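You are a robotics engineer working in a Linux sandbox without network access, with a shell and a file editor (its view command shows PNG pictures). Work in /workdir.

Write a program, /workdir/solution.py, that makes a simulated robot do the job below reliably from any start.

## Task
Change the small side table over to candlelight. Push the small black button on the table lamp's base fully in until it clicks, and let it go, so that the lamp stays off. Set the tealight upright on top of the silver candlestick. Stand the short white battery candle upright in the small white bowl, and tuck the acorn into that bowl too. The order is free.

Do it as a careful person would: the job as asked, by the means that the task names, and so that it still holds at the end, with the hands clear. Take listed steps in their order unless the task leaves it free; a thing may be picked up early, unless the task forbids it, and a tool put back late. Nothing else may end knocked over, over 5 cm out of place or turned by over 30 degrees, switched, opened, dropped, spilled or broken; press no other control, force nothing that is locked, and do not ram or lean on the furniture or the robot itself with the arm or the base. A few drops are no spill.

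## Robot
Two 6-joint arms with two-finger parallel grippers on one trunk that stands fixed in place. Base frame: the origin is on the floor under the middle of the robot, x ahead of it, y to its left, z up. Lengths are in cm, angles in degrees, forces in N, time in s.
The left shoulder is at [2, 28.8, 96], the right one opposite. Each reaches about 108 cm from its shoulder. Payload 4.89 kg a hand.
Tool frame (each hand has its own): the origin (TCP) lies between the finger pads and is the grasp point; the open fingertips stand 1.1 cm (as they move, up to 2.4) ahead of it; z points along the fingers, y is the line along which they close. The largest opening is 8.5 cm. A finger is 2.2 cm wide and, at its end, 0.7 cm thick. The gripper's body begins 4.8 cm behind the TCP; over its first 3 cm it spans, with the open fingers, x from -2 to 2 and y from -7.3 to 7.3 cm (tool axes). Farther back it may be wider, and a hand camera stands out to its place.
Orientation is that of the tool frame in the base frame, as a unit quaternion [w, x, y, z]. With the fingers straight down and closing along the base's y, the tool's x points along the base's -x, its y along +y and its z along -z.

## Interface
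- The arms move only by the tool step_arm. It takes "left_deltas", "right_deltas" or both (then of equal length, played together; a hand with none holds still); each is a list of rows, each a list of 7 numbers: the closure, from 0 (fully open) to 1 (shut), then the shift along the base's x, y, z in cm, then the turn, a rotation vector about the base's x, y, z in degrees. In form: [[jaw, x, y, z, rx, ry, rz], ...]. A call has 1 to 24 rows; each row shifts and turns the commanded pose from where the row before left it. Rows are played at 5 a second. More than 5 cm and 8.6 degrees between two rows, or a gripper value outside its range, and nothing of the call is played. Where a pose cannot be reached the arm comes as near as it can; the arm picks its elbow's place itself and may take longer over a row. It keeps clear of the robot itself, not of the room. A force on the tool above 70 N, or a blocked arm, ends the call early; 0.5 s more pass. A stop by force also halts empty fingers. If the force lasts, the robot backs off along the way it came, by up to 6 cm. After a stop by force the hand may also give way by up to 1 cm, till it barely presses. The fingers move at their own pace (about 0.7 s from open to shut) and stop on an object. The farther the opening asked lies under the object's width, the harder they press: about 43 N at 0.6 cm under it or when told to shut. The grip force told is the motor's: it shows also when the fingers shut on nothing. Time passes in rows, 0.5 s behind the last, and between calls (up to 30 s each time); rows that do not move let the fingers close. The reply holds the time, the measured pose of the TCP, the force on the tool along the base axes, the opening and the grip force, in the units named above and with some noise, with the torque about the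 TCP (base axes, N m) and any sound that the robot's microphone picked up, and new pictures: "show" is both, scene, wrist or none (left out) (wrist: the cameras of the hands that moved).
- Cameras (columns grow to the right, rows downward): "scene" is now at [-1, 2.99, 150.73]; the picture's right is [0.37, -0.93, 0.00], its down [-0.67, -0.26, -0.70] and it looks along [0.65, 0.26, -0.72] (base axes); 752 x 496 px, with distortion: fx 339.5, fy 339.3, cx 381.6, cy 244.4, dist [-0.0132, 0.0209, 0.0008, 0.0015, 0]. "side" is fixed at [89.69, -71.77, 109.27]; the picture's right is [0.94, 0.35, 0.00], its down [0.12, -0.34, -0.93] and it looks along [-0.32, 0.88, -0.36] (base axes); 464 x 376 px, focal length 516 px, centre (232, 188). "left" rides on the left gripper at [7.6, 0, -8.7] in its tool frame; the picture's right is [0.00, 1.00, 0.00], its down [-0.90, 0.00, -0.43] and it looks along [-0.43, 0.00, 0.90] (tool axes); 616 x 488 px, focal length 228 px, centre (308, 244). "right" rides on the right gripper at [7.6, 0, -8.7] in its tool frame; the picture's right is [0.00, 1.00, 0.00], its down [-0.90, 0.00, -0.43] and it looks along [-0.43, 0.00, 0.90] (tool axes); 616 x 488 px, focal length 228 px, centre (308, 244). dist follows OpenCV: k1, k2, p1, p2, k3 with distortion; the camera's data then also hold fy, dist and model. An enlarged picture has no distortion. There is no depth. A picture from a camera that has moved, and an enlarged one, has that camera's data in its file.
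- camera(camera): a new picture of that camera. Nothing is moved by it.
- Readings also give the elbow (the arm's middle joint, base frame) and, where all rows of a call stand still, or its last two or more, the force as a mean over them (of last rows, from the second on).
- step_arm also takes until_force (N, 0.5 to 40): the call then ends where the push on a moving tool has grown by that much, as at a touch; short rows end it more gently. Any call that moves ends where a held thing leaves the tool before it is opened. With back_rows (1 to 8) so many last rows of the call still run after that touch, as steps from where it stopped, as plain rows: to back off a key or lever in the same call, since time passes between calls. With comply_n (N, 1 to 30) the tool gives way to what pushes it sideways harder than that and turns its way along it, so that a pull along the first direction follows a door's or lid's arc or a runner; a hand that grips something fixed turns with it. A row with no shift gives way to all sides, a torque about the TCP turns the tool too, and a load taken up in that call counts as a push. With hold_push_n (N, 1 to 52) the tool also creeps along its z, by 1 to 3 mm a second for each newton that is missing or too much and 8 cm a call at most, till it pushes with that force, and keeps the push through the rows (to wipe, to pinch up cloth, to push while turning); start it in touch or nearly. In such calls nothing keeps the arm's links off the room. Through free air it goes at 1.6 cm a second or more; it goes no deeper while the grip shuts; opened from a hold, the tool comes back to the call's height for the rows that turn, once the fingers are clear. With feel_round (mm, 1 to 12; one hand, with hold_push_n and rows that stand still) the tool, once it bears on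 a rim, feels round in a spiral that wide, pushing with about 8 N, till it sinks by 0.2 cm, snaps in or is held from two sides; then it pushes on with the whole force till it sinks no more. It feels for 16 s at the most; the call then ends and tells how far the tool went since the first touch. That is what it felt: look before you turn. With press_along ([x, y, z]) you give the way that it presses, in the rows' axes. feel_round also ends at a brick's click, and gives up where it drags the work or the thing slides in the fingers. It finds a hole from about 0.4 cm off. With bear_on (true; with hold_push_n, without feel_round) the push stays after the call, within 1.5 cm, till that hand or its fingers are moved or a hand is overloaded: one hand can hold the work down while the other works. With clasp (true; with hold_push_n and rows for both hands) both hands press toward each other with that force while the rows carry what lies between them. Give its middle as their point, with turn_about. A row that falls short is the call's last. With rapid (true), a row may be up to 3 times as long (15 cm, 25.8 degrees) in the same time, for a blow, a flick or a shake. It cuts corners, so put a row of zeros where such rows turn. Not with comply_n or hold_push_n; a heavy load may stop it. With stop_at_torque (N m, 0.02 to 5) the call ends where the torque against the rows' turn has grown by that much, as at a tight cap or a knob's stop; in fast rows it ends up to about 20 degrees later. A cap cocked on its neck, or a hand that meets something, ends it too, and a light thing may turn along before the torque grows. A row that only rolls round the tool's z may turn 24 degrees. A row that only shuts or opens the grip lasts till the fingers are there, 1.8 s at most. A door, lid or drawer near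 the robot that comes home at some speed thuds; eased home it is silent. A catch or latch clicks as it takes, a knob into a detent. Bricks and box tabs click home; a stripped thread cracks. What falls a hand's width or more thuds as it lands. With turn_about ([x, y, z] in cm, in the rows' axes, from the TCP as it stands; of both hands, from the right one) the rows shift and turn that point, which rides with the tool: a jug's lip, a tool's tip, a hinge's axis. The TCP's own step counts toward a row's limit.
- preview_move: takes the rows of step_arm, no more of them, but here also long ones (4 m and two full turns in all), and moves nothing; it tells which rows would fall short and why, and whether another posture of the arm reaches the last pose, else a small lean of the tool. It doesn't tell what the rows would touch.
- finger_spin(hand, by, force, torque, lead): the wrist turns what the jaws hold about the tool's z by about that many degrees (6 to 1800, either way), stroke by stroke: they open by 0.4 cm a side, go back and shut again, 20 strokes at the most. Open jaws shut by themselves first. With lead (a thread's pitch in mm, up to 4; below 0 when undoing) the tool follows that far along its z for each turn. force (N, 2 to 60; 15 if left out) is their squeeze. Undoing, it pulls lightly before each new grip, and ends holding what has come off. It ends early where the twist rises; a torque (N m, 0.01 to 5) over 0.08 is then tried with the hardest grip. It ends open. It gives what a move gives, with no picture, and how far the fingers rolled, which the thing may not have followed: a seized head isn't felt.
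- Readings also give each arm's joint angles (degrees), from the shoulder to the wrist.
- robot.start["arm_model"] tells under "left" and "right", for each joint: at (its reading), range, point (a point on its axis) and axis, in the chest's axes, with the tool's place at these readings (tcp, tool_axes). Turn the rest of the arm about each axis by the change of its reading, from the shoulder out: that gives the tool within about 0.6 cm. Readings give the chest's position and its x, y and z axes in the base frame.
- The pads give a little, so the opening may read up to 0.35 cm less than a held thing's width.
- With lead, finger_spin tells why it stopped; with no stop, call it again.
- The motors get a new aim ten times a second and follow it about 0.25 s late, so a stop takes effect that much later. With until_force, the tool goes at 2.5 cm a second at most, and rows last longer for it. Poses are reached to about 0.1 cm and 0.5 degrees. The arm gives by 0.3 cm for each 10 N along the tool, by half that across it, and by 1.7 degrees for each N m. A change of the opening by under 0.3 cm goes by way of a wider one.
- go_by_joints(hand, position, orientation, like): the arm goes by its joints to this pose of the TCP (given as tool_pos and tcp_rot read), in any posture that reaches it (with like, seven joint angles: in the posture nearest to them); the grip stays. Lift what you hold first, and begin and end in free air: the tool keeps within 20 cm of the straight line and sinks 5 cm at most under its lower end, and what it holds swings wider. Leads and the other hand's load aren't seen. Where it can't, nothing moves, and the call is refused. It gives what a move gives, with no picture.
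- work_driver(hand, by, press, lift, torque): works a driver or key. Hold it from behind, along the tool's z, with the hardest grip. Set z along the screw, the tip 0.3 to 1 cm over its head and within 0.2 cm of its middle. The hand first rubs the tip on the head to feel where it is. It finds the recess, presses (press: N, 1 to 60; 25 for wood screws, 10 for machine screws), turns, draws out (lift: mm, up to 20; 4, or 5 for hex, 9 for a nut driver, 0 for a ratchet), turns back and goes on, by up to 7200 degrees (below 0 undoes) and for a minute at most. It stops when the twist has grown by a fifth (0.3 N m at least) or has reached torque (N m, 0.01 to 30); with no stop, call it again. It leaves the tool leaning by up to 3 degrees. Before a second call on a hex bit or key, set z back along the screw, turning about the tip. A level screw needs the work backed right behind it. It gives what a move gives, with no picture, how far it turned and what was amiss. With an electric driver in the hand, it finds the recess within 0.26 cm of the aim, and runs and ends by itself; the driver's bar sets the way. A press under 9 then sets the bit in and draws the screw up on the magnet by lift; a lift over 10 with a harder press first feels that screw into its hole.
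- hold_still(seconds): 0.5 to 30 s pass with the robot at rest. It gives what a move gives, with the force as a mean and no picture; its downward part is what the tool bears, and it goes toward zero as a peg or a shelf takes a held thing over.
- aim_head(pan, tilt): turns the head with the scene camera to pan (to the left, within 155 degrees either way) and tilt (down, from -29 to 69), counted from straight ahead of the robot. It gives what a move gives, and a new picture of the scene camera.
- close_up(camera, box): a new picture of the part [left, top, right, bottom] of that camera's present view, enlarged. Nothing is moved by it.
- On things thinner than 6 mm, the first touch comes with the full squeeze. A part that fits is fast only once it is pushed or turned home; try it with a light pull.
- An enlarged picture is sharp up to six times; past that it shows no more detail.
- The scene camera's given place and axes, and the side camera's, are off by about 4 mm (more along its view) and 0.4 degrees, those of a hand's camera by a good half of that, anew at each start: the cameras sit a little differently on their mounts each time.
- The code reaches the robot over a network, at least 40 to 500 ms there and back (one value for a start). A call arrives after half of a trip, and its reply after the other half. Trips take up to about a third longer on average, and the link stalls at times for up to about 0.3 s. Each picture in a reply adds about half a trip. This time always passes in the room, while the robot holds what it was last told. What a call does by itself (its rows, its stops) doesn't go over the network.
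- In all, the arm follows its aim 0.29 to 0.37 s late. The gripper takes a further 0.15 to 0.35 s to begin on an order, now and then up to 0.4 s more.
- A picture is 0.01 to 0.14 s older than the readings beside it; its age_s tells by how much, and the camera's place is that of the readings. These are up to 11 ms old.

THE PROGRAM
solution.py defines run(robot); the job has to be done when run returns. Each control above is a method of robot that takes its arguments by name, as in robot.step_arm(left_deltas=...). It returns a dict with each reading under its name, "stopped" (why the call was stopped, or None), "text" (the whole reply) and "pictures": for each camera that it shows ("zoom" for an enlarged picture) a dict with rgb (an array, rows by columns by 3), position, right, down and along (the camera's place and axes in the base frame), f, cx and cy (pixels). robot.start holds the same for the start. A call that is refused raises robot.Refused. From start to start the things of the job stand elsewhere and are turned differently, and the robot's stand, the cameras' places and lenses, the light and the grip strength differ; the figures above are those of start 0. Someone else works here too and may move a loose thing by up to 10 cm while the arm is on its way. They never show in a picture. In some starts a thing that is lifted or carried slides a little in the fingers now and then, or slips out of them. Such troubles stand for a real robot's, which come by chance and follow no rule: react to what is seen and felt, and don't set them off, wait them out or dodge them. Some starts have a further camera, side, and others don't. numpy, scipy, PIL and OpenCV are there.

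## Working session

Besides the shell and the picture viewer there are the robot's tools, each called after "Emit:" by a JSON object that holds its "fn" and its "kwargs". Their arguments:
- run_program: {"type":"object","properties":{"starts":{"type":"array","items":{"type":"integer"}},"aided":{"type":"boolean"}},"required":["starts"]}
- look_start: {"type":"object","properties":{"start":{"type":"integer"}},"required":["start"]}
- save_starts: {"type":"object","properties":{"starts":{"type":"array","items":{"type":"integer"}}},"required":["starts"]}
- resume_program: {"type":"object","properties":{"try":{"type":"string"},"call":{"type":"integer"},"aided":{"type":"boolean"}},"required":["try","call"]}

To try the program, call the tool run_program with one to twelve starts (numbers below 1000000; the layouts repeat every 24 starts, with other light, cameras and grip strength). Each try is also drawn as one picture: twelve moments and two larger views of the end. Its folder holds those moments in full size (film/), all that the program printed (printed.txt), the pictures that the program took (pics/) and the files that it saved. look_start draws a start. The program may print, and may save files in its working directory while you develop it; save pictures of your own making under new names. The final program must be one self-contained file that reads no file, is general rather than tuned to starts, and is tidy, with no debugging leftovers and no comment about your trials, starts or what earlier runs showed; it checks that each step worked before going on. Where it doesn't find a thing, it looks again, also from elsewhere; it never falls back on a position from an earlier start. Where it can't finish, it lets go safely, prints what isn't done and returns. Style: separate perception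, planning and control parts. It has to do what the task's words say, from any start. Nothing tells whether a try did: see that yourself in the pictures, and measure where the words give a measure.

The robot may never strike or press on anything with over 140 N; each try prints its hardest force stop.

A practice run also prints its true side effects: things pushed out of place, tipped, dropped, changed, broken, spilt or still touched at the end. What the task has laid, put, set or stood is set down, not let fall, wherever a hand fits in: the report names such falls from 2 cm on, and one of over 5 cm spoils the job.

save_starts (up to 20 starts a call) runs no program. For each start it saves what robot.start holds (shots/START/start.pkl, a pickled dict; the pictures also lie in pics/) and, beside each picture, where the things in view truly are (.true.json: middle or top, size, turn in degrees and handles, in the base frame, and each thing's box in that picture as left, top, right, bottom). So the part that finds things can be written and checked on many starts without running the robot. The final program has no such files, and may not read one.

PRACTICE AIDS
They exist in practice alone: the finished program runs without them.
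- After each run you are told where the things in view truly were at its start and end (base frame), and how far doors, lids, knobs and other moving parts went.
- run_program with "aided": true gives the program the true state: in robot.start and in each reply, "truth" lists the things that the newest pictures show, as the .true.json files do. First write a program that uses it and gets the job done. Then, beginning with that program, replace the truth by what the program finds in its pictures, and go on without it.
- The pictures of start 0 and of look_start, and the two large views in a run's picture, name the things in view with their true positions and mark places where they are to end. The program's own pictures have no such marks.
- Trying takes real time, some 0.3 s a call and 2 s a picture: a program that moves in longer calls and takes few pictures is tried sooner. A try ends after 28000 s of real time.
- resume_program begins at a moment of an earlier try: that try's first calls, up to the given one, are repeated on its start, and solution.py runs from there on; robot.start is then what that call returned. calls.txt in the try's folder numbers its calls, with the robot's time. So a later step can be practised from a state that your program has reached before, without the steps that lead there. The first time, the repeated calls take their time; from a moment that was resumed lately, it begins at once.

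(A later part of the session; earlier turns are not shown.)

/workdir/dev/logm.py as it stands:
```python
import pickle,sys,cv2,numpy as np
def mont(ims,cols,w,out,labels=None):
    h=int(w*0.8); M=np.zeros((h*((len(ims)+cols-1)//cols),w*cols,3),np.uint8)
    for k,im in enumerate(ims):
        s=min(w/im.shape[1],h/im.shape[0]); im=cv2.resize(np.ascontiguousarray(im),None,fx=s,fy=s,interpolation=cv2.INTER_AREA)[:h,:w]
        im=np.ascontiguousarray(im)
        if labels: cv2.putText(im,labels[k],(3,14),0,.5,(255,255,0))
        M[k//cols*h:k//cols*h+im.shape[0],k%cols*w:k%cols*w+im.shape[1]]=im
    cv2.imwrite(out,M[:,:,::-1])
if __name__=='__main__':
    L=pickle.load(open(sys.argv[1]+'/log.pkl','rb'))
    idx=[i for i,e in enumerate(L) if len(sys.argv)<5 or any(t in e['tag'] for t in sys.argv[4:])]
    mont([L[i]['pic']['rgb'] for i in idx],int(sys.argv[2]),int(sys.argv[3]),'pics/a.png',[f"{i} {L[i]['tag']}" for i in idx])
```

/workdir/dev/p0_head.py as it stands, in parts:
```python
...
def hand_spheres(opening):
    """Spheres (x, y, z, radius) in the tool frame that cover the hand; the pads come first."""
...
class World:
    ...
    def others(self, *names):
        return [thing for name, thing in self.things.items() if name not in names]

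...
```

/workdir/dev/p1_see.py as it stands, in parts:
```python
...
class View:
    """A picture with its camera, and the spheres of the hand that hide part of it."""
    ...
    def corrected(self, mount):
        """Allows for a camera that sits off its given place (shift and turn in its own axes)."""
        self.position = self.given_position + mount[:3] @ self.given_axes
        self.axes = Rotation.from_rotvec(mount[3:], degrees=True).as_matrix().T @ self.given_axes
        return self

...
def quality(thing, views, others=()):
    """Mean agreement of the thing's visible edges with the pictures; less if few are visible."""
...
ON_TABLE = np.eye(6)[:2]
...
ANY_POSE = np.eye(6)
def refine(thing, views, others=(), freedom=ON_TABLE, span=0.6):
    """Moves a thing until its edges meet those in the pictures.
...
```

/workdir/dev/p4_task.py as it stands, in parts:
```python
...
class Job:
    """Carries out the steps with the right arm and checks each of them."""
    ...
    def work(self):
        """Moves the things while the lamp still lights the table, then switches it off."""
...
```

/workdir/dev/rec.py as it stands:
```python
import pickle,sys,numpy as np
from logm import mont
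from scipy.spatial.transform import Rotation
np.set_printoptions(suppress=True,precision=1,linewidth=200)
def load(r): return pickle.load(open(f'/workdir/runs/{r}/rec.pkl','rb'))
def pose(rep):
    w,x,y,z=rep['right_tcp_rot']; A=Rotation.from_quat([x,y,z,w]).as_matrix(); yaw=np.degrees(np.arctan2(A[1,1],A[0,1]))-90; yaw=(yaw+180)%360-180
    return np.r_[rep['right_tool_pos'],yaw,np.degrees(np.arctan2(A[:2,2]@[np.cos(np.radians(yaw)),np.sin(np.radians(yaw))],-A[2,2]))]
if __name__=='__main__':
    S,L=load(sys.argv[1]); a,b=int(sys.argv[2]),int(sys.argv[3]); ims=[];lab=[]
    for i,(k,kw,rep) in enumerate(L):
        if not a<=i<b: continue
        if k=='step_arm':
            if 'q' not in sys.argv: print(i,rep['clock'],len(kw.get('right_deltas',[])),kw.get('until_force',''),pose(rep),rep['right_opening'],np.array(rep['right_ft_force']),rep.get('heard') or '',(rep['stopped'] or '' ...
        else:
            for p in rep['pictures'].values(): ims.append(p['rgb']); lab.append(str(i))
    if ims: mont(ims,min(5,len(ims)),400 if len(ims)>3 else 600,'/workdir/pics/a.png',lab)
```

View /workdir/pics/a.png

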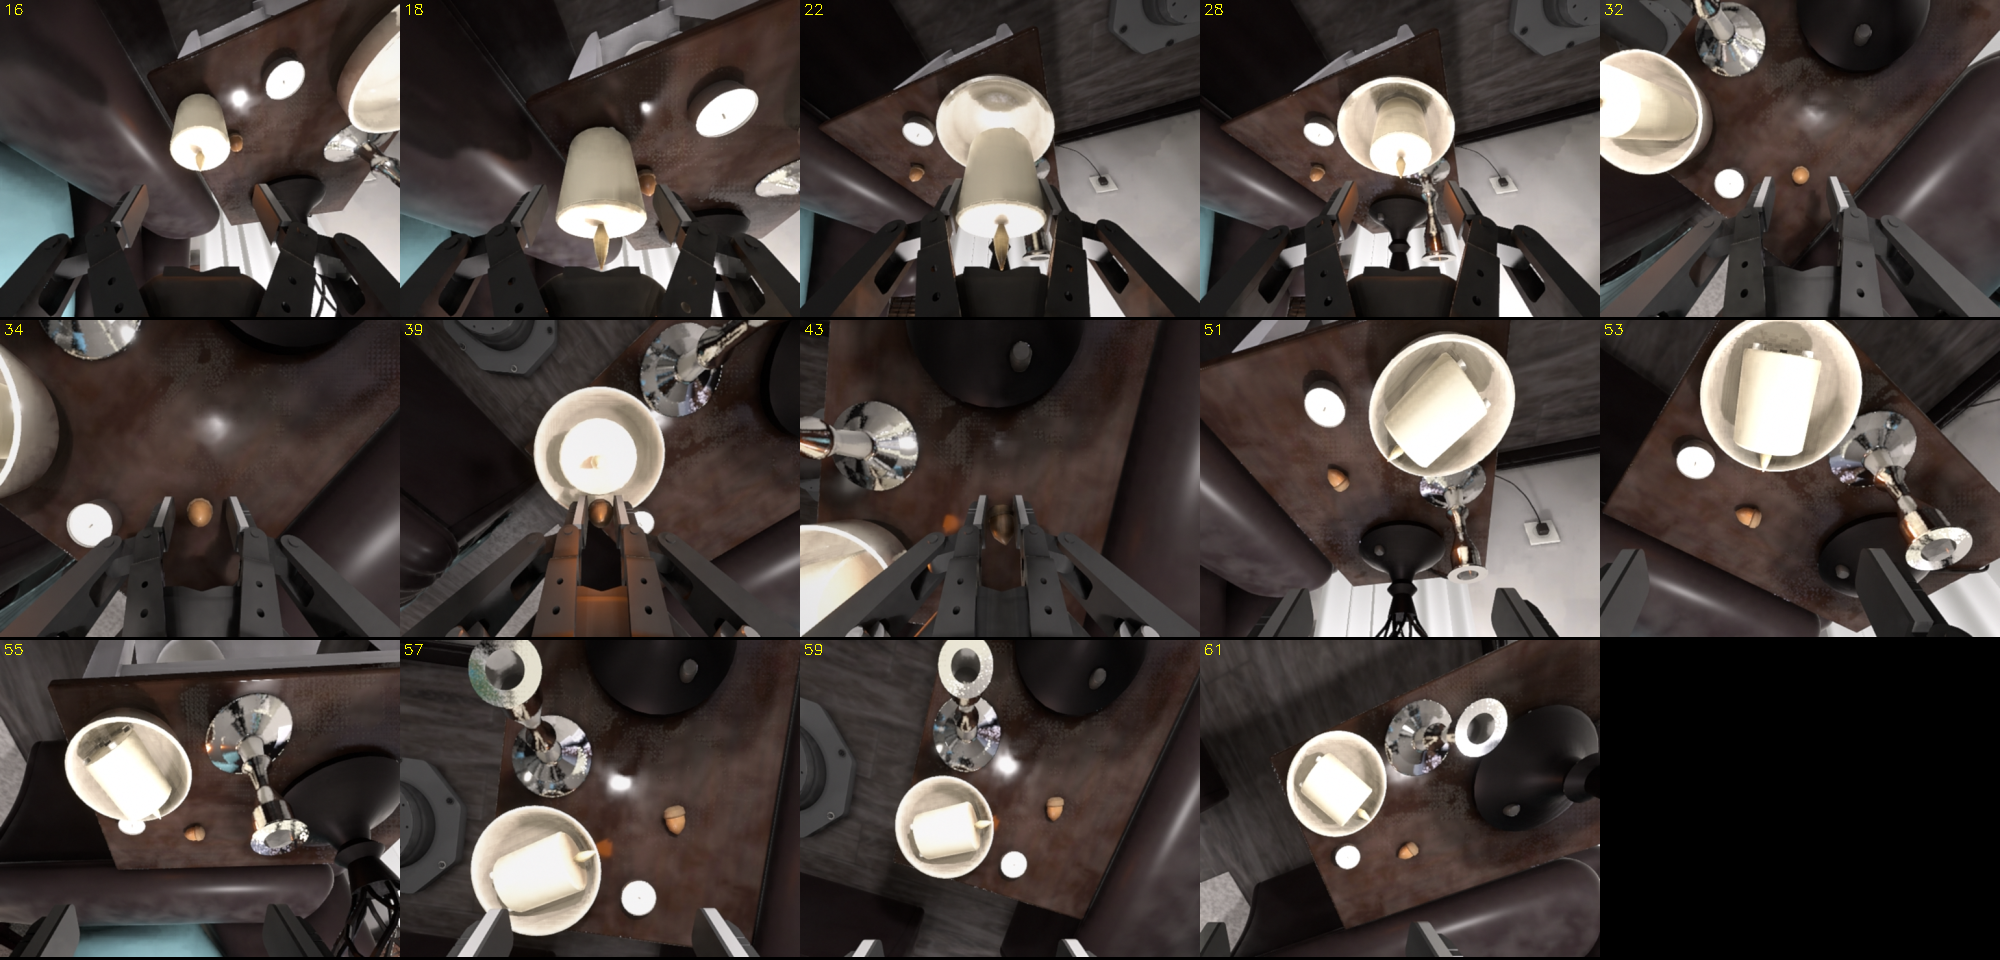

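```bash
cd /workdir/dev; cat > rp.py <<'EOF'
from lib import *
from rec import load as _load, pose as _pose
exec(open('/workdir/dev/p3_ctrl.py').read()+open('/workdir/dev/p4_task.py').read())
class Rp:
    def __init__(s,r,things=None,first=None):
        s.S,s.L=_load(r); s.mount=None
    def view(s,i):
        k,kw,rep=s.L[i]; p=list(rep['pictures'].values())[0]
        if kw.get('camera','scene')=='scene': return View(p)
        j=max(j for j in range(i) if s.L[j][0]=='step_arm') if any(s.L[j][0]=='step_arm' for j in range(i)) else None
        r=s.S if j is None else s.L[j][2]
        w,x,y,z=r['right_tcp_rot']; A=Rotation.from_quat([x,y,z,w]).as_matrix()
        sp=hand_spheres(round(r['right_opening'],1))[0][:-2].copy(); sp[:,:3]=r['right_tool_pos']+sp[:,:3]@A.T
        v=View(p,sp); v.tcp=np.array(r['right_tool_pos']); v.tool=A
        return v if s.mount is None else v.corrected(s.mount)
    def pics(s,a=0,b=9999): return [i for i,(k,kw,rep) in enumerate(s.L) if a<=i<b and kw.get('camera')=='right']
    def job(s,upto=None):
        """runs the program on the record up to call upto"""
        class Stop(BaseException): pass
        class R:
            start=s.S; Refused=KeyError; n=0
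            def __getattr__(r,k):
                def f(**kw):
                    if r.n>=upto: raise Stop
                    assert s.L[r.n][0]==k,(r.n,k,s.L[r.n][0]); r.n+=1; return s.L[r.n-1][2]
                return f
        job=Job(R())
        try: job.work()
        except Stop: pass
        s.mount=job.eyes.mount
        return job
EOF
cat > t11.py <<'EOF'
from rp import *
R=Rp('012_start40'); J=R.job(39); print(J.world.things['candle'],J.world.level,R.mount)
v=R.view(39); c=J.world.things['candle']; o=J.world.others('candle')
s=refine(c,[v],o,ON_TABLE,.5); f=refine(s,[v],o,ANY_POSE); print(s,quality(s,[v],o),f,f.tilt,quality(f,[v],o))
pickle.dump((R.mount,J.world.level,{n:(t.foot,t.axis) for n,t in J.world.things.items()},J.world.borders),open('w40.pkl','wb'))
EOF
python3 t11.py
```

```text
Thing(name='candle', foot=array([64.6, -1.7, 61.4]), axis=array([0., 0., 1.])) 61.01626953784572 [-0.1 -0.2  0.3  0.2  0.1  0.1]
Thing(name='candle', foot=array([64.7, -1.8, 61.4]), axis=array([0., 0., 1.])) 0.8560839964049963 Thing(name='candle', foot=array([64. , -1.4, 61.2]), axis=array([ 0.1, -0.1,  1. ])) 6.298420991721861 0.9285359354031949
```

```bash
cd /workdir; cat dev/build.sh; wc -l dev/p*.py; cat dev/p0_head.py
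```

```text
#!/bin/bash
cd /workdir/dev; cat p0_head.py p1_see.py p2_plan.py p3_ctrl.py p4_task.py "$@" > ../solution.py; python3 -m py_compile ../solution.py && wc -l ../solution.py
  235 dev/p0_head.py
  469 dev/p1_see.py
  370 dev/p2_plan.py
   79 dev/p3_ctrl.py
  257 dev/p4_task.py
   23 dev/prof.py
 1433 total
"""Change the side table over to candlelight.

Lengths are in cm, angles in degrees and forces in N, all in the base frame.
A hand pose is (x, y, z, yaw, lean): the fingers point down, are turned by yaw
about the vertical and lean about the line along which they close; a positive
lean tips the wrist toward the side that carries the camera.
"""
from contextlib import suppress
from dataclasses import dataclass, field
from functools import lru_cache
from itertools import product

import cv2
import numpy as np
from scipy import ndimage, sparse
from scipy.optimize import least_squares
from scipy.sparse.csgraph import dijkstra
from scipy.spatial import ConvexHull
from scipy.spatial.transform import Rotation

UP = np.array([0.0, 0.0, 1.0])

# Outlines of the things: radius and height above the foot.
OUTLINES = {
    "bowl": [(0, 0), (3.0, 0), (5.0, 1.5), (5.8, 2.7), (6.2, 5.1), (5.8, 5.1),
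             (5.4, 2.8), (4.6, 1.7), (2.9, 0.5), (0, 0.4)],
    "candle": [(0, 0), (3.0, 0), (3.0, 7.4), (0.5, 7.4), (0.5, 8.6), (0, 9.9)],
    "tealight": [(0, 0), (1.9, 0), (1.9, 1.7), (0, 1.7)],
    "acorn": [(0, 0), (0.8, 0), (1.2, 0.9), (1.0, 1.9), (0.7, 2.6), (0, 3.1)],
    "candlestick": [(0, 0), (4.5, 0), (4.5, 0.5), (1.3, 1.7), (1.4, 5.3), (0.8, 8.0),
                    (1.6, 11.2), (1.6, 13.5), (2.1, 13.7), (2.1, 14.0), (0, 14.0)],
    "lamp": [(0, 0), (8.0, 0), (8.0, 1.0), (5.4, 2.9), (2.4, 5.3), (2.4, 12.5), (7.0, 19.5),
             (8.3, 23.0), (7.0, 27.5), (5.2, 31.0), (5.2, 38.0), (20.9, 38.0), (20.9, 62.0),
             (0, 67.0)],
    "button": [(0, 0), (0.8, 0), (0.8, 0.95), (0.62, 1.2), (0, 1.2)],
}

# What goes where, in the order of the work.
SUPPORTS = {"candle": "bowl", "acorn": "bowl", "tealight": "candlestick"}
BOWL_FLOOR = 0.4


class Trouble(Exception):
    """A step did not go as planned."""


# ---------------------------------------------------------------------------
# Geometry
# ---------------------------------------------------------------------------

def unit(v):
    v = np.asarray(v, float)
    return v / np.maximum(np.linalg.norm(v, axis=-1, keepdims=True), 1e-9)


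def heading(degrees):
    a = np.radians(degrees)
    return np.stack([np.cos(a), np.sin(a), np.zeros_like(a)], -1)


def azimuth(v):
    return float(np.degrees(np.arctan2(v[1], v[0])))


def tool_axes(pose):
    """Rotation matrix (or matrices) of the tool at hand pose(s)."""
    pose = np.asarray(pose, float)
    angles = np.stack([pose[..., 3], 180.0 - pose[..., 4]], -1)
    return Rotation.from_euler("ZY", angles, degrees=True).as_matrix()


def shifted(pose, shift):
    return np.asarray(pose, float) + np.r_[shift, 0.0, 0.0]


def turn_between(a, b):
    return abs((a - b + 180) % 360 - 180)


def poses_with(point, places, turns):
    """Hand poses that bring a point of the tool frame to each place, at each yaw and lean."""
    poses = np.array([[*place, *turn] for place, turn in product(places, turns)], float)
    poses[:, :3] -= tool_axes(poses) @ point
    return poses


def subdivide(way, cm, degrees):
    """Poses along the waypoints, at most so far apart, the first one included."""
    poses = [np.asarray(way[0], float)]
    for goal in way[1:]:
        start = poses[-1]
        step = goal - start
        n = int(np.ceil(max(np.linalg.norm(step[:3]) / cm, np.linalg.norm(step[3:]) / degrees)))
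        poses.extend(start + step * (i + 1) / n for i in range(n))
    return np.array(poses)


def table_grid(centre, radius, step):
    """Points at the centre's height that lie within radius of it."""
    line = np.arange(-radius, radius + step, step)
    x, y = np.meshgrid(line, line)
    near = np.hypot(x, y) <= radius
    return centre + np.column_stack([x[near], y[near], np.zeros(near.sum())])


def tip_ahead(opening):
    """How far the fingertips stand ahead of the TCP."""
    return np.sqrt(5.75 ** 2 - (opening / 2 - 0.57) ** 2) - 3.32


@lru_cache(maxsize=None)
def hand_spheres(opening):
    """Spheres (x, y, z, radius) in the tool frame that cover the hand; the pads come first."""
    tip, face = tip_ahead(opening), opening / 2
    inner = np.array([face + 0.75, tip - 4.45])
    outer = inner + [1.8, -0.65]
    crank = np.array([6.2, -8.7]) + (1 - opening / 8.5) * np.array([-0.7, 2.35])

    def bar(a, b, count, xs, radius):
        return [(x, side * y, z, radius) for y, z in np.linspace(a, b, count)
                for x in xs for side in (-1, 1)]

    pads = bar((face + 0.37, tip - 0.3), (face + 0.37, tip - 3.4), 6, (-0.8, 0, 0.8), 0.4)
    links = (bar((face + 0.9, tip - 3.4), outer, 4, (-0.7, 0.7), 0.75)
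             + bar(inner, (1.3, -7.7), 5, (-1.35, 0, 1.35), 0.65)
             + bar(outer, crank, 4, (-0.6, 0.6), 0.75))
    body = [(0, -2, -8.4, 2.3), (0, 2, -8.4, 2.3), (0, 0, -10.5, 4.0), (0, 0, -13.5, 4.2),
            (5.8, 0, -11.2, 1.2), (8.1, 0, -9.8, 2.2)]
    return np.array(pads + links + body), len(pads)


@lru_cache(maxsize=None)
def distance_table(name, cell=0.05, border=8.0):
    """Signed distance to a thing's outline over (height, radius)."""
    outline = np.array(OUTLINES[name], float)
    width, height = np.ceil((outline.max(0) + [border, 2 * border]) / cell).astype(int)
    solid = np.zeros((height, width), np.uint8)
    cv2.fillPoly(solid, [np.round((outline + [0, border]) / cell).astype(np.int32)], 1)
    outside = cv2.distanceTransform(1 - solid, cv2.DIST_L2, 5)
    inside = cv2.distanceTransform(solid, cv2.DIST_L2, 5)
    return (outside - inside) * cell, cell, border


@dataclass
class Thing:
    """A round thing: the middle of its foot and the direction of its axis."""
    name: str
    foot: np.ndarray
    axis: np.ndarray = field(default_factory=UP.copy)

    @property
    def height(self):
        return max(z for _, z in OUTLINES[self.name])

    @property
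    def radius(self):
        return max(r for r, _ in OUTLINES[self.name])

    @property
    def middle(self):
        return self.at(self.height / 2)

    @property
    def tilt(self):
        return float(np.degrees(np.arccos(np.clip(self.axis[2], -1, 1))))

    def at(self, height):
        return self.foot + height * self.axis

    def seen_from(self, position, axes):
        """The thing in the frame of a tool at this position, with these axes."""
        return Thing(self.name, (self.foot - position) @ axes, self.axis @ axes)

    def carried_to(self, position, axes):
        """A thing given in the tool frame, when the tool is there."""
        return Thing(self.name, position + axes @ self.foot, axes @ self.axis)

    def distance(self, points):
        table, cell, border = distance_table(self.name)
        offset = points - self.foot
        along = offset @ self.axis
        out = np.sqrt(np.maximum((offset ** 2).sum(-1) - along ** 2, 0))
        row, column = (along + border) / cell, out / cell
        i = np.clip(row, 0, table.shape[0] - 1).astype(int)
        j = np.clip(column, 0, table.shape[1] - 1).astype(int)
        return table[i, j] + np.maximum(np.hypot(row - i, column - j) - 1.5, 0) * cell

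    def shell(self):
        """Points on the thing's surface."""
        across = unit(np.cross(self.axis, [1, 0, 0] if abs(self.axis[0]) < 0.9 else [0, 1, 0]))
        turn = np.radians(np.arange(0, 360, 30))[:, None]
        ring = np.cos(turn) * across + np.sin(turn) * np.cross(self.axis, across)
        return np.vstack([self.at(z) + r * ring for r, z in OUTLINES[self.name]])


@dataclass
class World:
    """What is known of the table: its height and the things on it."""
    level: float = None
    things: dict = field(default_factory=dict)
    button: Thing = None
    borders: np.ndarray = None

    @property
    def centre(self):
        return np.r_[np.mean([thing.foot[:2] for thing in self.things.values()], 0), self.level]

    def others(self, *names):
        return [thing for name, thing in self.things.items() if name not in names]

    def toward_lamp(self, point):
        return azimuth(self.things["lamp"].foot - point)

    def mark_table(self):
        """Takes the ground between the things' feet as the part known to be table."""
        ring = heading(np.arange(0.0, 360.0, 30.0))
        feet = [thing.foot + OUTLINES[name][1][0] * ring for name, thing in self.things.items()]
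        self.borders = ConvexHull(np.vstack(feet)[:, :2]).equations

    def inland(self, points):
        """How far points lie inside the known table."""
        return -(points[..., :2] @ self.borders[:, :2].T + self.borders[:, 2]).max(-1)

    def in_place(self, name):
        """Whether a thing is where the job wants it."""
        thing, support = self.things.get(name), self.things.get(SUPPORTS[name])
        if thing is None or support is None:
            return False
        offset = thing.middle - support.foot
        out, up = np.linalg.norm(offset[:2]), offset[2]
        if name == "acorn":
            return out < 5.0 and up < 4.6
        if name == "candle":
            return out < 1.2 and up < 6.0 and thing.tilt < 6
        return out < 0.6 and up > support.height and thing.tilt < 6
```

```bash
cd /workdir; cat dev/p1_see.py
```

```text
# ---------------------------------------------------------------------------
# Perception
# ---------------------------------------------------------------------------

@dataclass(frozen=True)
class Look:
    """How a thing shows in pictures.

    rims: (radius, height, faces up, contrast, samples) of its circular edges.
    flanks: (radius, height, radius, height, contrast, samples) of its sides.
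    A contrast of 1 is brighter inside than outside; 0 may be either.
    step: the spacing of a search. sure: the quality from which a find is believed.
    """
    channel: str
    rims: tuple
    flanks: tuple
    step: float
    sure: float


LOOKS = {
    "bowl": Look("light", ((6.2, 5.05, True, 1, 64),), (), 0.7, 0.75),
    "candle": Look("light", ((3.0, 7.4, True, 1, 40), (2.99, 0.55, False, 0, 24)),
                   ((3.02, 1.0, 3.02, 7.0, 0, 8),), 0.5, 0.65),
    "tealight": Look("light", ((1.9, 1.7, True, 1, 40),), (), 0.35, 0.8),
    "acorn": Look("amber", ((0.72, 0.25, False, 1, 12), (1.07, 1.25, True, 1, 16)),
                  ((0.7, 0.2, 1.0, 0.9, 1, 2), (1.03, 1.1, 1.0, 1.9, 1, 3),
                   (1.02, 1.9, 0.8, 2.6, 1, 3), (0.8, 2.6, 0.4, 3.05, 1, 2)), 0.35, 0.68),
    "candlestick": Look("light", ((2.12, 14.02, True, 0, 32), (1.15, 14.02, True, 0, 16),
                                  (4.45, 0.32, True, 0, 40)),
                        ((1.56, 11.3, 1.56, 13.0, 0, 2), (0.65, 8.3, 1.4, 11.1, 0, 4)), 0.45, 0.55),
    "lamp": Look("red", ((8.0, 0.0, False, 0, 48), (8.0, 1.0, True, 0, 48)),
                 ((1.8, 10.0, 2.1, 13.0, 0, 4), (2.3, 5.3, 1.7, 7.3, 0, 3)), 0.7, 0.6),
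    "button": Look("light", ((0.67, 1.2, True, 1, 16),), ((0.8, 0.1, 0.8, 0.9, 1, 4),), 0.2, 0.55),
}


def light_of(rgb, channel):
    """A picture's brightness, redness or amber tint on a logarithmic scale."""
    red, green, blue = np.moveaxis(np.asarray(rgb, np.float32), -1, 0)
    if channel == "amber":
        red, green, blue = np.log(red + 15), np.log(green + 15), np.log(blue + 15)
        return 2.0 * (green - blue) + 0.5 * (red - green)
    return np.log((red if channel == "red" else (red + green + blue) / 3) + 15)


class View:
    """A picture with its camera, and the spheres of the hand that hide part of it."""

    def __init__(self, picture, hand=None):
        self.rgb = np.asarray(picture["rgb"])
        self.given_position = np.array(picture["position"], float)
        self.given_axes = np.array([picture[k] for k in ("right", "down", "along")], float)
        self.position, self.axes = self.given_position, self.given_axes
        self.focal = np.array([picture["f"], picture.get("fy", picture["f"])], float)
        self.centre = np.array([picture["cx"], picture["cy"]], float) - 0.5
        self.dist = picture.get("dist")
        self.size = np.array(self.rgb.shape[1::-1])
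        self.cache = {}
        self.reach = None if hand is None else self.hand_depths(hand)

    def corrected(self, mount):
        """Allows for a camera that sits off its given place (shift and turn in its own axes)."""
        self.position = self.given_position + mount[:3] @ self.given_axes
        self.axes = Rotation.from_rotvec(mount[3:], degrees=True).as_matrix().T @ self.given_axes
        return self

    def hand_depths(self, spheres):
        """For every fourth pixel, how far the view reaches before it meets the hand."""
        pixels = np.stack(np.meshgrid(*(np.arange(1.5, n + 2, 4) for n in self.size)), -1)
        flat = (pixels - self.centre) / self.focal
        rays = unit(np.dstack([flat, np.ones(flat.shape[:2])]) @ self.axes)
        offsets = spheres[:, :3] - self.position
        along = rays @ offsets.T
        miss = (offsets ** 2).sum(1) - along ** 2
        return np.where((miss < (spheres[:, 3] + 0.2) ** 2) & (along > 0), along, np.inf).min(2)

    def project(self, points):
        """Pixels of points, and how many pixels a centimetre spans there."""
        local = (points - self.position) @ self.axes.T
        depth = np.maximum(local[..., 2], 0.5)
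        flat = local[..., :2] / depth[..., None]
        if self.dist is not None:
            k1, k2, p1, p2, k3 = self.dist
            x, y, r = flat[..., 0], flat[..., 1], (flat ** 2).sum(-1)
            gain = 1 + r * (k1 + r * (k2 + r * k3))
            flat = np.stack([x * gain + 2 * p1 * x * y + p2 * (r + 2 * x * x),
                             y * gain + p1 * (r + 2 * y * y) + 2 * p2 * x * y], -1)
        return flat * self.focal + self.centre, self.focal[0] / depth

    def shows(self, points):
        """Which points lie in the picture and are not behind the hand."""
        pixels, _ = self.project(points)
        shown = ((pixels > 2) & (pixels < self.size - 3)).all(-1)
        if self.reach is not None:
            cell = (np.clip(pixels, 0, self.size - 1) / 4).astype(int)
            distance = np.linalg.norm(points - self.position, axis=-1)
            shown &= distance < self.reach[cell[..., 1], cell[..., 0]]
        return shown

    def layer(self, channel, blur):
        """The blurred channel and its slopes, in steps of one blur width."""
        blur = 2 ** (np.round(2 * np.log2(max(blur, 1.0))) / 2)
        if (channel, blur) not in self.cache:
            image = cv2.GaussianBlur(light_of(self.rgb, channel), (0, 0), blur)
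            down, right = np.gradient(image * np.float32(blur))
            self.cache[channel, blur] = np.dstack([right, down, image])
        return self.cache[channel, blur]

    def sample(self, channel, blur, pixels):
        """Slope to the right, slope downward and value at pixels."""
        places = np.clip(pixels, -9, 9999).astype(np.float32).reshape(len(pixels), -1, 2)
        values = cv2.remap(self.layer(channel, blur), places, None, cv2.INTER_LINEAR,
                           borderMode=cv2.BORDER_REPLICATE)
        return values.reshape(*pixels.shape[:-1], 3)


def edges_of(name, feet, axis, view):
    """Where a thing's edges would show, for each of several feet.

    Gives the points, the normals (pointing outward) of the planes through camera and edge,
    which points face the camera, and the contrast expected at each.
    """
    to_eye = view.position - feet
    above = (to_eye @ axis)[:, None]
    flat = to_eye - above * axis
    away = np.maximum(np.linalg.norm(flat, axis=1, keepdims=True), 1e-3)
    front = (flat / away)[:, None]
    side = np.cross(axis, front)
    parts = []

    def add(r, z, angle, slope, facing, contrast):
        radial = np.cos(angle)[..., None] * front + np.sin(angle)[..., None] * side
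        points = feet[:, None] + np.reshape(z, (-1, 1)) * axis + np.reshape(r, (-1, 1)) * radial
        along = np.cross(axis, radial) if slope is None else axis + slope * radial
        normal = unit(np.cross(points - view.position, along))
        normal *= np.sign((normal * radial).sum(-1, keepdims=True))
        parts.append((points, normal, facing, np.full(facing.shape, contrast)))

    for r, z, up, contrast, count in LOOKS[name].rims:
        angle = np.linspace(0, 2 * np.pi, count, endpoint=False)[None]
        add(r, z, angle, None, ((above > z) == up) | (away * np.cos(angle) > r), contrast)
    for r0, z0, r1, z1, contrast, count in LOOKS[name].flanks:
        share = (np.arange(count) + 0.5) / count
        r, z, slope = r0 + share * (r1 - r0), z0 + share * (z1 - z0), (r1 - r0) / (z1 - z0)
        cosine = (r + slope * (above - z)) / away
        for sign in (-1, 1):
            add(r, z, sign * np.arccos(np.clip(cosine, -1, 1)), slope, abs(cosine) < 1, contrast)
    return [np.concatenate(column, 1) for column in zip(*parts)]


def hidden(points, eye, things):
    """Which points one of the things hides from the eye."""
    steps = np.arange(0.5, 24.0, 0.3)[:, None]
    rays = points[:, None] + steps * unit(eye - points)[:, None]
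    short = steps[:, 0] < np.linalg.norm(eye - points, axis=1, keepdims=True)
    blocked = np.zeros(len(points), bool)
    for thing in things:
        blocked |= ((thing.distance(rays) < -0.12) & short).any(1)
    return blocked


def agreement(name, view, points, normals, contrast, width):
    """From -1 to 1: how well the picture shows an edge of that direction at each point."""
    pixels, scale = view.project(points)
    across = unit(normals @ view.axes[:2].T)
    slope = view.sample(LOOKS[name].channel, width * np.median(scale), pixels)[..., :2]
    square = (slope ** 2).sum(-1)
    falling = -(slope * across).sum(-1)
    soft = square + 0.025 ** 2
    return np.where(contrast == 0, (2 * falling ** 2 - square) / soft, falling * abs(falling) / soft)


def rough_scores(name, feet, axis, view):
    """How well the thing's outline suits the picture at each of many feet."""
    scores = np.zeros(len(feet))
    middle = feet + axis * max(z for _, z in OUTLINES[name][:-1]) / 2
    inside = np.flatnonzero(view.shows(feet) | view.shows(middle))
    for first in range(0, len(inside), 4000):
        part = inside[first:first + 4000]
        points, normals, facing, contrast = edges_of(name, feet[part], axis, view)
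        fit = agreement(name, view, points, normals, contrast, 0.5 * LOOKS[name].step)
        scores[part] = (fit * (facing & view.shows(points))).sum(1) / (facing.sum(1) + 1)
    return scores


def visible_edges(thing, view, others):
    """The thing's edge points that nothing hides, and their share of all that face the camera."""
    points, normals, facing, contrast = (
        column[0] for column in edges_of(thing.name, thing.foot[None], thing.axis, view))
    keep = facing & view.shows(points)
    keep[keep] = ~hidden(points[keep], view.position, [thing, *others])
    return points[keep], normals[keep], contrast[keep], keep.sum() / max(facing.sum(), 1)


def match_edges(thing, view, others, span):
    """Finds the picture's edge within span of each edge point.

    Gives the points, the normals of the planes in which the edges were seen, and weights.
    """
    points, normals, contrast, _ = visible_edges(thing, view, others)
    if len(points) < 4:
        return np.zeros((0, 3)), np.zeros((0, 3)), np.zeros(0)
    offsets = np.linspace(-span, span, 25)
    pixels, scale = view.project(points[:, None] + offsets[:, None] * normals[:, None])
    slope = view.sample(LOOKS[thing.name].channel, 0.2 * span * np.median(scale), pixels)[..., :2]
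    falling = -(slope * unit(normals @ view.axes[:2].T)[:, None]).sum(-1)
    falling = np.where(contrast[:, None] == 0, abs(falling), np.maximum(falling, 0))
    strength = falling ** 3 / ((slope ** 2).sum(-1) + 1e-6)
    peak = (strength[:, 1:-1] >= strength[:, :-2]) & (strength[:, 1:-1] >= strength[:, 2:])
    merit = peak * strength[:, 1:-1] * (1 - 0.6 * (offsets[1:-1] / span) ** 2)
    best = merit.argmax(1) + 1
    low, top, high = (strength[np.arange(len(points)), best + k] for k in (-1, 0, 1))
    between = np.clip(0.5 * (high - low) / np.maximum(2 * top - low - high, 1e-9), -0.5, 0.5)
    found = points + (offsets[best] + between * span / 12)[:, None] * normals
    rays = unit(found - view.position)
    planes = unit(normals - (normals * rays).sum(1, keepdims=True) * rays)
    return points, planes, peak.any(1) * top ** 2 / (top ** 2 + 0.03 ** 2)


def quality(thing, views, others=()):
    """Mean agreement of the thing's visible edges with the pictures; less if few are visible."""
    fits, seen = [np.zeros(1)], 0.0
    for view in views:
        points, normals, contrast, share = visible_edges(thing, view, others)
        if len(points):
            width = min(0.1, 0.3 * LOOKS[thing.name].step)
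            fits.append(agreement(thing.name, view, points, normals, contrast, width))
            seen += share
    return float(np.concatenate(fits).mean() * min(1.0, seen / 0.5))


ON_TABLE = np.eye(6)[:2]
IN_SPACE = np.eye(6)[:3]
LYING = np.eye(6)[[0, 1, 5]]
ANY_POSE = np.eye(6)


def refine(thing, views, others=(), freedom=ON_TABLE, span=0.6):
    """Moves a thing until its edges meet those in the pictures.

    Each row of freedom is an allowed motion: a shift and a turn about the thing's middle.
    """
    for width in span * np.array([1, 1, 0.6, 0.4, 0.3, 0.25]):
        width = max(width, 0.12)
        middle = thing.middle
        rates, errors, weights = [], [], []
        for view in views:
            points, planes, weight = match_edges(thing, view, others, width)
            rates.append(np.hstack([planes, np.cross(points - middle, planes)]) @ freedom.T)
            errors.append((planes * (view.position - points)).sum(1))
            weights.append(weight)
        rates, errors, weights = np.vstack(rates), np.hstack(errors), np.hstack(weights)
        step = np.zeros(len(freedom))
        for _ in range(5):
            trust = weights / (1 + ((errors - rates @ step) / (0.3 * width)) ** 2)
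            normal = (rates.T * trust) @ rates + 0.02 * np.eye(len(freedom))
            step = np.linalg.solve(normal, (rates.T * trust) @ errors)
        motion = step @ freedom
        axis = Rotation.from_rotvec(motion[3:]).apply(thing.axis)
        thing = Thing(thing.name, middle + motion[:3] - axis * thing.height / 2, axis)
    return thing


def search(name, views, poses, others=(), freedom=ON_TABLE, tries=4):
    """The best fit of a thing, and its quality, starting from poses: pairs of feet and an axis."""
    starts = []
    for feet, axis in poses:
        for other in others:
            feet = feet[other.distance(feet + axis * Thing(name, feet).height / 2) > 0]
        scores = sum(rough_scores(name, feet, axis, view) for view in views)
        for _ in range(min(tries, len(feet))):
            best = np.argmax(scores)
            starts.append((scores[best], Thing(name, feet[best], axis)))
            scores[np.linalg.norm(feet - feet[best], axis=1) < 3.5 * LOOKS[name].step] = -np.inf
    starts.sort(key=lambda start: -start[0])
    fits = [refine(thing, views, others, freedom, 1.3 * LOOKS[name].step)
            for _, thing in starts[:tries]]
    return max(((fit, quality(fit, views, others)) for fit in fits),
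               key=lambda pair: pair[1], default=(None, 0.0))


def confirm(thing, views, others):
    """The thing as the views show it at about its known place, or None."""
    seen = refine(thing, views, others, ON_TABLE if thing.tilt < 1 else LYING, 0.5)
    fit = quality(seen, views, others)
    if thing.name == "candle":
        free = refine(seen, views, others, ANY_POSE)
        free_fit = quality(free, views, others)
        if free.axis @ seen.axis < np.cos(np.radians(5)) and free_fit > fit:
            seen, fit = free, free_fit
    return seen if fit > LOOKS[thing.name].sure - 0.15 else None


def find(name, views, poses, others, freedom=ON_TABLE, tries=4):
    """The thing as the views surely show it near one of the poses, or None."""
    thing, fit = search(name, views, poses, others, freedom, tries)
    return thing if fit > LOOKS[name].sure else None


def around(thing, radius):
    """Poses of a thing that is shifted on its support by up to radius."""
    return [(table_grid(thing.foot, radius, LOOKS[thing.name].step), thing.axis)]


def calibrate(views, things):
    """How the hand camera truly sits, and the table's height, from views of upright things."""
    sightings = []
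    for view, (index, thing) in product(views, enumerate(things)):
        others = [other for other in things if other is not thing]
        seen = find(thing.name, [view], around(thing, 3.0), others, tries=2)
        if seen is not None:
            points, planes, weight = match_edges(seen, view, others, 0.2)
            sightings.append((view, index, points - seen.foot, planes @ view.axes.T, weight))
    if len(sightings) < 5:
        raise Trouble("too few things seen to calibrate the hand camera")

    def errors(values):
        mount, level, places = values[:6], values[6], values[7:].reshape(-1, 2)
        parts = [mount * 0.1]
        for view, index, points, planes, weight in sightings:
            view.corrected(mount)
            points = points + np.r_[places[index], level] - view.position
            parts.append(weight * ((planes @ view.axes) * points).sum(1))
        return np.concatenate(parts)

    first = np.r_[np.zeros(6), things[0].foot[2], np.ravel([thing.foot[:2] for thing in things])]
    values = least_squares(errors, first, loss="soft_l1", f_scale=0.1).x
    values = least_squares(errors, values, loss="cauchy", f_scale=0.05).x
    for view in views:
        view.corrected(values[:6])
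    return values[:6], float(values[6])


class Eyes:
    """Takes pictures and keeps what is known of the world up to date."""

    NAMES = ("bowl", "lamp", "candlestick", "candle", "tealight", "acorn")
    BUTTON_FOOT = 2.7

    def __init__(self, robot, arm, world):
        self.robot, self.arm, self.world = robot, arm, world
        self.lens = View(robot.start["pictures"][arm.hand])
        self.offset = (self.lens.position - arm.position) @ arm.axes
        self.facing = self.lens.axes @ arm.axes
        self.mount = None

    def enlarged(self, camera, view, centre, radius):
        pixel, scale = view.project(centre)
        half = np.clip(scale * radius / view.size[1], 1 / 12, 1 / 2) * view.size
        pixel = np.clip(pixel, half, view.size - half)
        box = [int(edge) for edge in np.r_[pixel - half, pixel + half]]
        return self.robot.close_up(camera=camera, box=box)["pictures"]["zoom"]

    def hand_view(self, centre=None, radius=None):
        """A view from the hand camera; with a centre, enlarged to so far round it."""
        arm = self.arm
        if centre is None:
            picture = self.robot.camera(camera=arm.hand)["pictures"][arm.hand]
        else:
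            self.lens.position = arm.position + arm.axes @ self.offset
            self.lens.axes = self.facing @ arm.axes.T
            picture = self.enlarged(arm.hand, self.lens, centre, radius)
        spheres = hand_spheres(round(arm.opening, 1))[0][:-2].copy()
        spheres[:, :3] = arm.position + spheres[:, :3] @ arm.axes.T
        view = View(picture, spheres)
        return view if self.mount is None else view.corrected(self.mount)

    def find_table(self):
        """Finds the table and roughly what stands on it, with the head camera."""
        for pan, tilt in ((5, 50), (-10, 42), (30, 45), (-40, 45), (5, 30)):
            view = View(self.robot.aim_head(pan=pan, tilt=tilt)["pictures"]["scene"])
            along = view.axes[2]
            centres = [view.position + along * (level - view.position[2]) / along[2]
                       for level in range(42, 86, 6)]
            poses = [(table_grid(centre, 45.0, 1.0), UP) for centre in centres]
            bowl = find("bowl", [view], poses, (), IN_SPACE, tries=8)
            if bowl is None:
                continue
            views = [View(self.enlarged("scene", view, bowl.foot, 27.0))]
            bowl = refine(bowl, views, (), IN_SPACE, 1.0)
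            things = {"bowl": bowl}
            for name in self.NAMES[1:]:
                poses = [(table_grid(bowl.foot, 36.0, LOOKS[name].step), UP)]
                thing = find(name, views, poses, list(things.values()))
                if thing is not None:
                    things[name] = thing
            if "lamp" in things and len(things) > 3:
                self.world.level, self.world.things = bowl.foot[2], things
                return
        raise Trouble("the table with the lamp and the bowl was not found")

    def resting_poses(self, name):
        """The ways in which a thing may be at rest, likely ones first, with their freedoms."""
        world, step = self.world, LOOKS[name].step
        known = world.things.get(name)
        if known is not None:
            yield around(known, 2.5), ON_TABLE if known.tilt < 1 else LYING
        support = world.things.get(SUPPORTS.get(name))
        poses = [(table_grid(world.centre, 30.0, step), UP)]
        if support is not None:
            height = {"candle": BOWL_FLOOR, "acorn": 1.6, "tealight": support.height}[name]
            poses.append((table_grid(support.at(height), support.radius - 1.0, step), UP))
        yield poses, ON_TABLE

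    def map_table(self, views, names):
        """Locates the named things in views from several sides; gives those not seen."""
        world = self.world
        if self.mount is None:
            self.mount, world.level = calibrate(views, world.others("lamp", "acorn"))
            for thing in world.things.values():
                thing.foot[2] = world.level
        missing = []
        for name in names:
            others = world.others(name, *missing)
            finds = (find(name, views, poses, others, freedom)
                     for poses, freedom in self.resting_poses(name))
            thing = next((thing for thing in finds if thing is not None), None)
            if thing is None:
                missing.append(name)
            else:
                world.things[name] = thing
        return missing

    def find_button(self, views):
        lamp = self.world.things["lamp"]
        feet = table_grid(lamp.at(self.BUTTON_FOOT), lamp.radius - 1.0, LOOKS["button"].step)
        feet = feet[np.linalg.norm(feet[:, :2] - lamp.foot[:2], axis=1) > 3.5]
        return find("button", views, [(feet, UP)], self.world.others("lamp"))

    def check(self, view, focus, held=None):
        """Compares the known things with a view; tells whether one has moved.

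        Those in focus have to be seen, and are measured anew.
        """
        moved = False
        for name, thing in list(self.world.things.items()):
            others = self.world.others(name) + ([held] if held else [])
            if name not in focus and visible_edges(thing, view, others)[3] < 0.7:
                continue
            seen = confirm(thing, [view], others) or find(name, [view], around(thing, 13.0), others)
            if seen is None and name in focus:
                raise Trouble(f"the {name} is not to be seen where it was")
            shift = 0.0 if seen is None else np.linalg.norm(seen.shell() - thing.shell(), axis=1).max()
            if shift > (0.25 if name in focus else 1.0):
                self.world.things[name] = seen
                moved |= shift > 0.7
        return moved

    def measure_load(self, view, load):
        """How a held thing has slid and tipped between the pads, if the view shows it."""
        position, axes = self.arm.position, self.arm.axes
        freedom = np.eye(6)[[0, 2, 4]] @ np.kron(np.eye(2), axes.T)
        seen = refine(load.carried_to(position, axes), [view], (), freedom, 1.2)
        if quality(seen, [view]) < LOOKS[load.name].sure - 0.1:
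            return load
        return seen.seen_from(position, axes)

    def shade_brightness(self):
        """How bright the inside of the lamp's shade is, seen from the head."""
        view = View(self.robot.camera(camera="scene")["pictures"]["scene"])
        lamp = self.world.things["lamp"]
        far_side = heading(azimuth(lamp.foot - view.position) + np.arange(-40.0, 41.0, 5.0))
        points = np.vstack([lamp.at(height) + 19.0 * far_side for height in (50, 53, 56)])
        pixels = view.project(points[view.shows(points)])[0].astype(int)
        if len(pixels) == 0:
            raise Trouble("the lamp's shade is out of sight")
        return float(np.median(view.rgb[pixels[:, 1], pixels[:, 0]].mean(1)))
```

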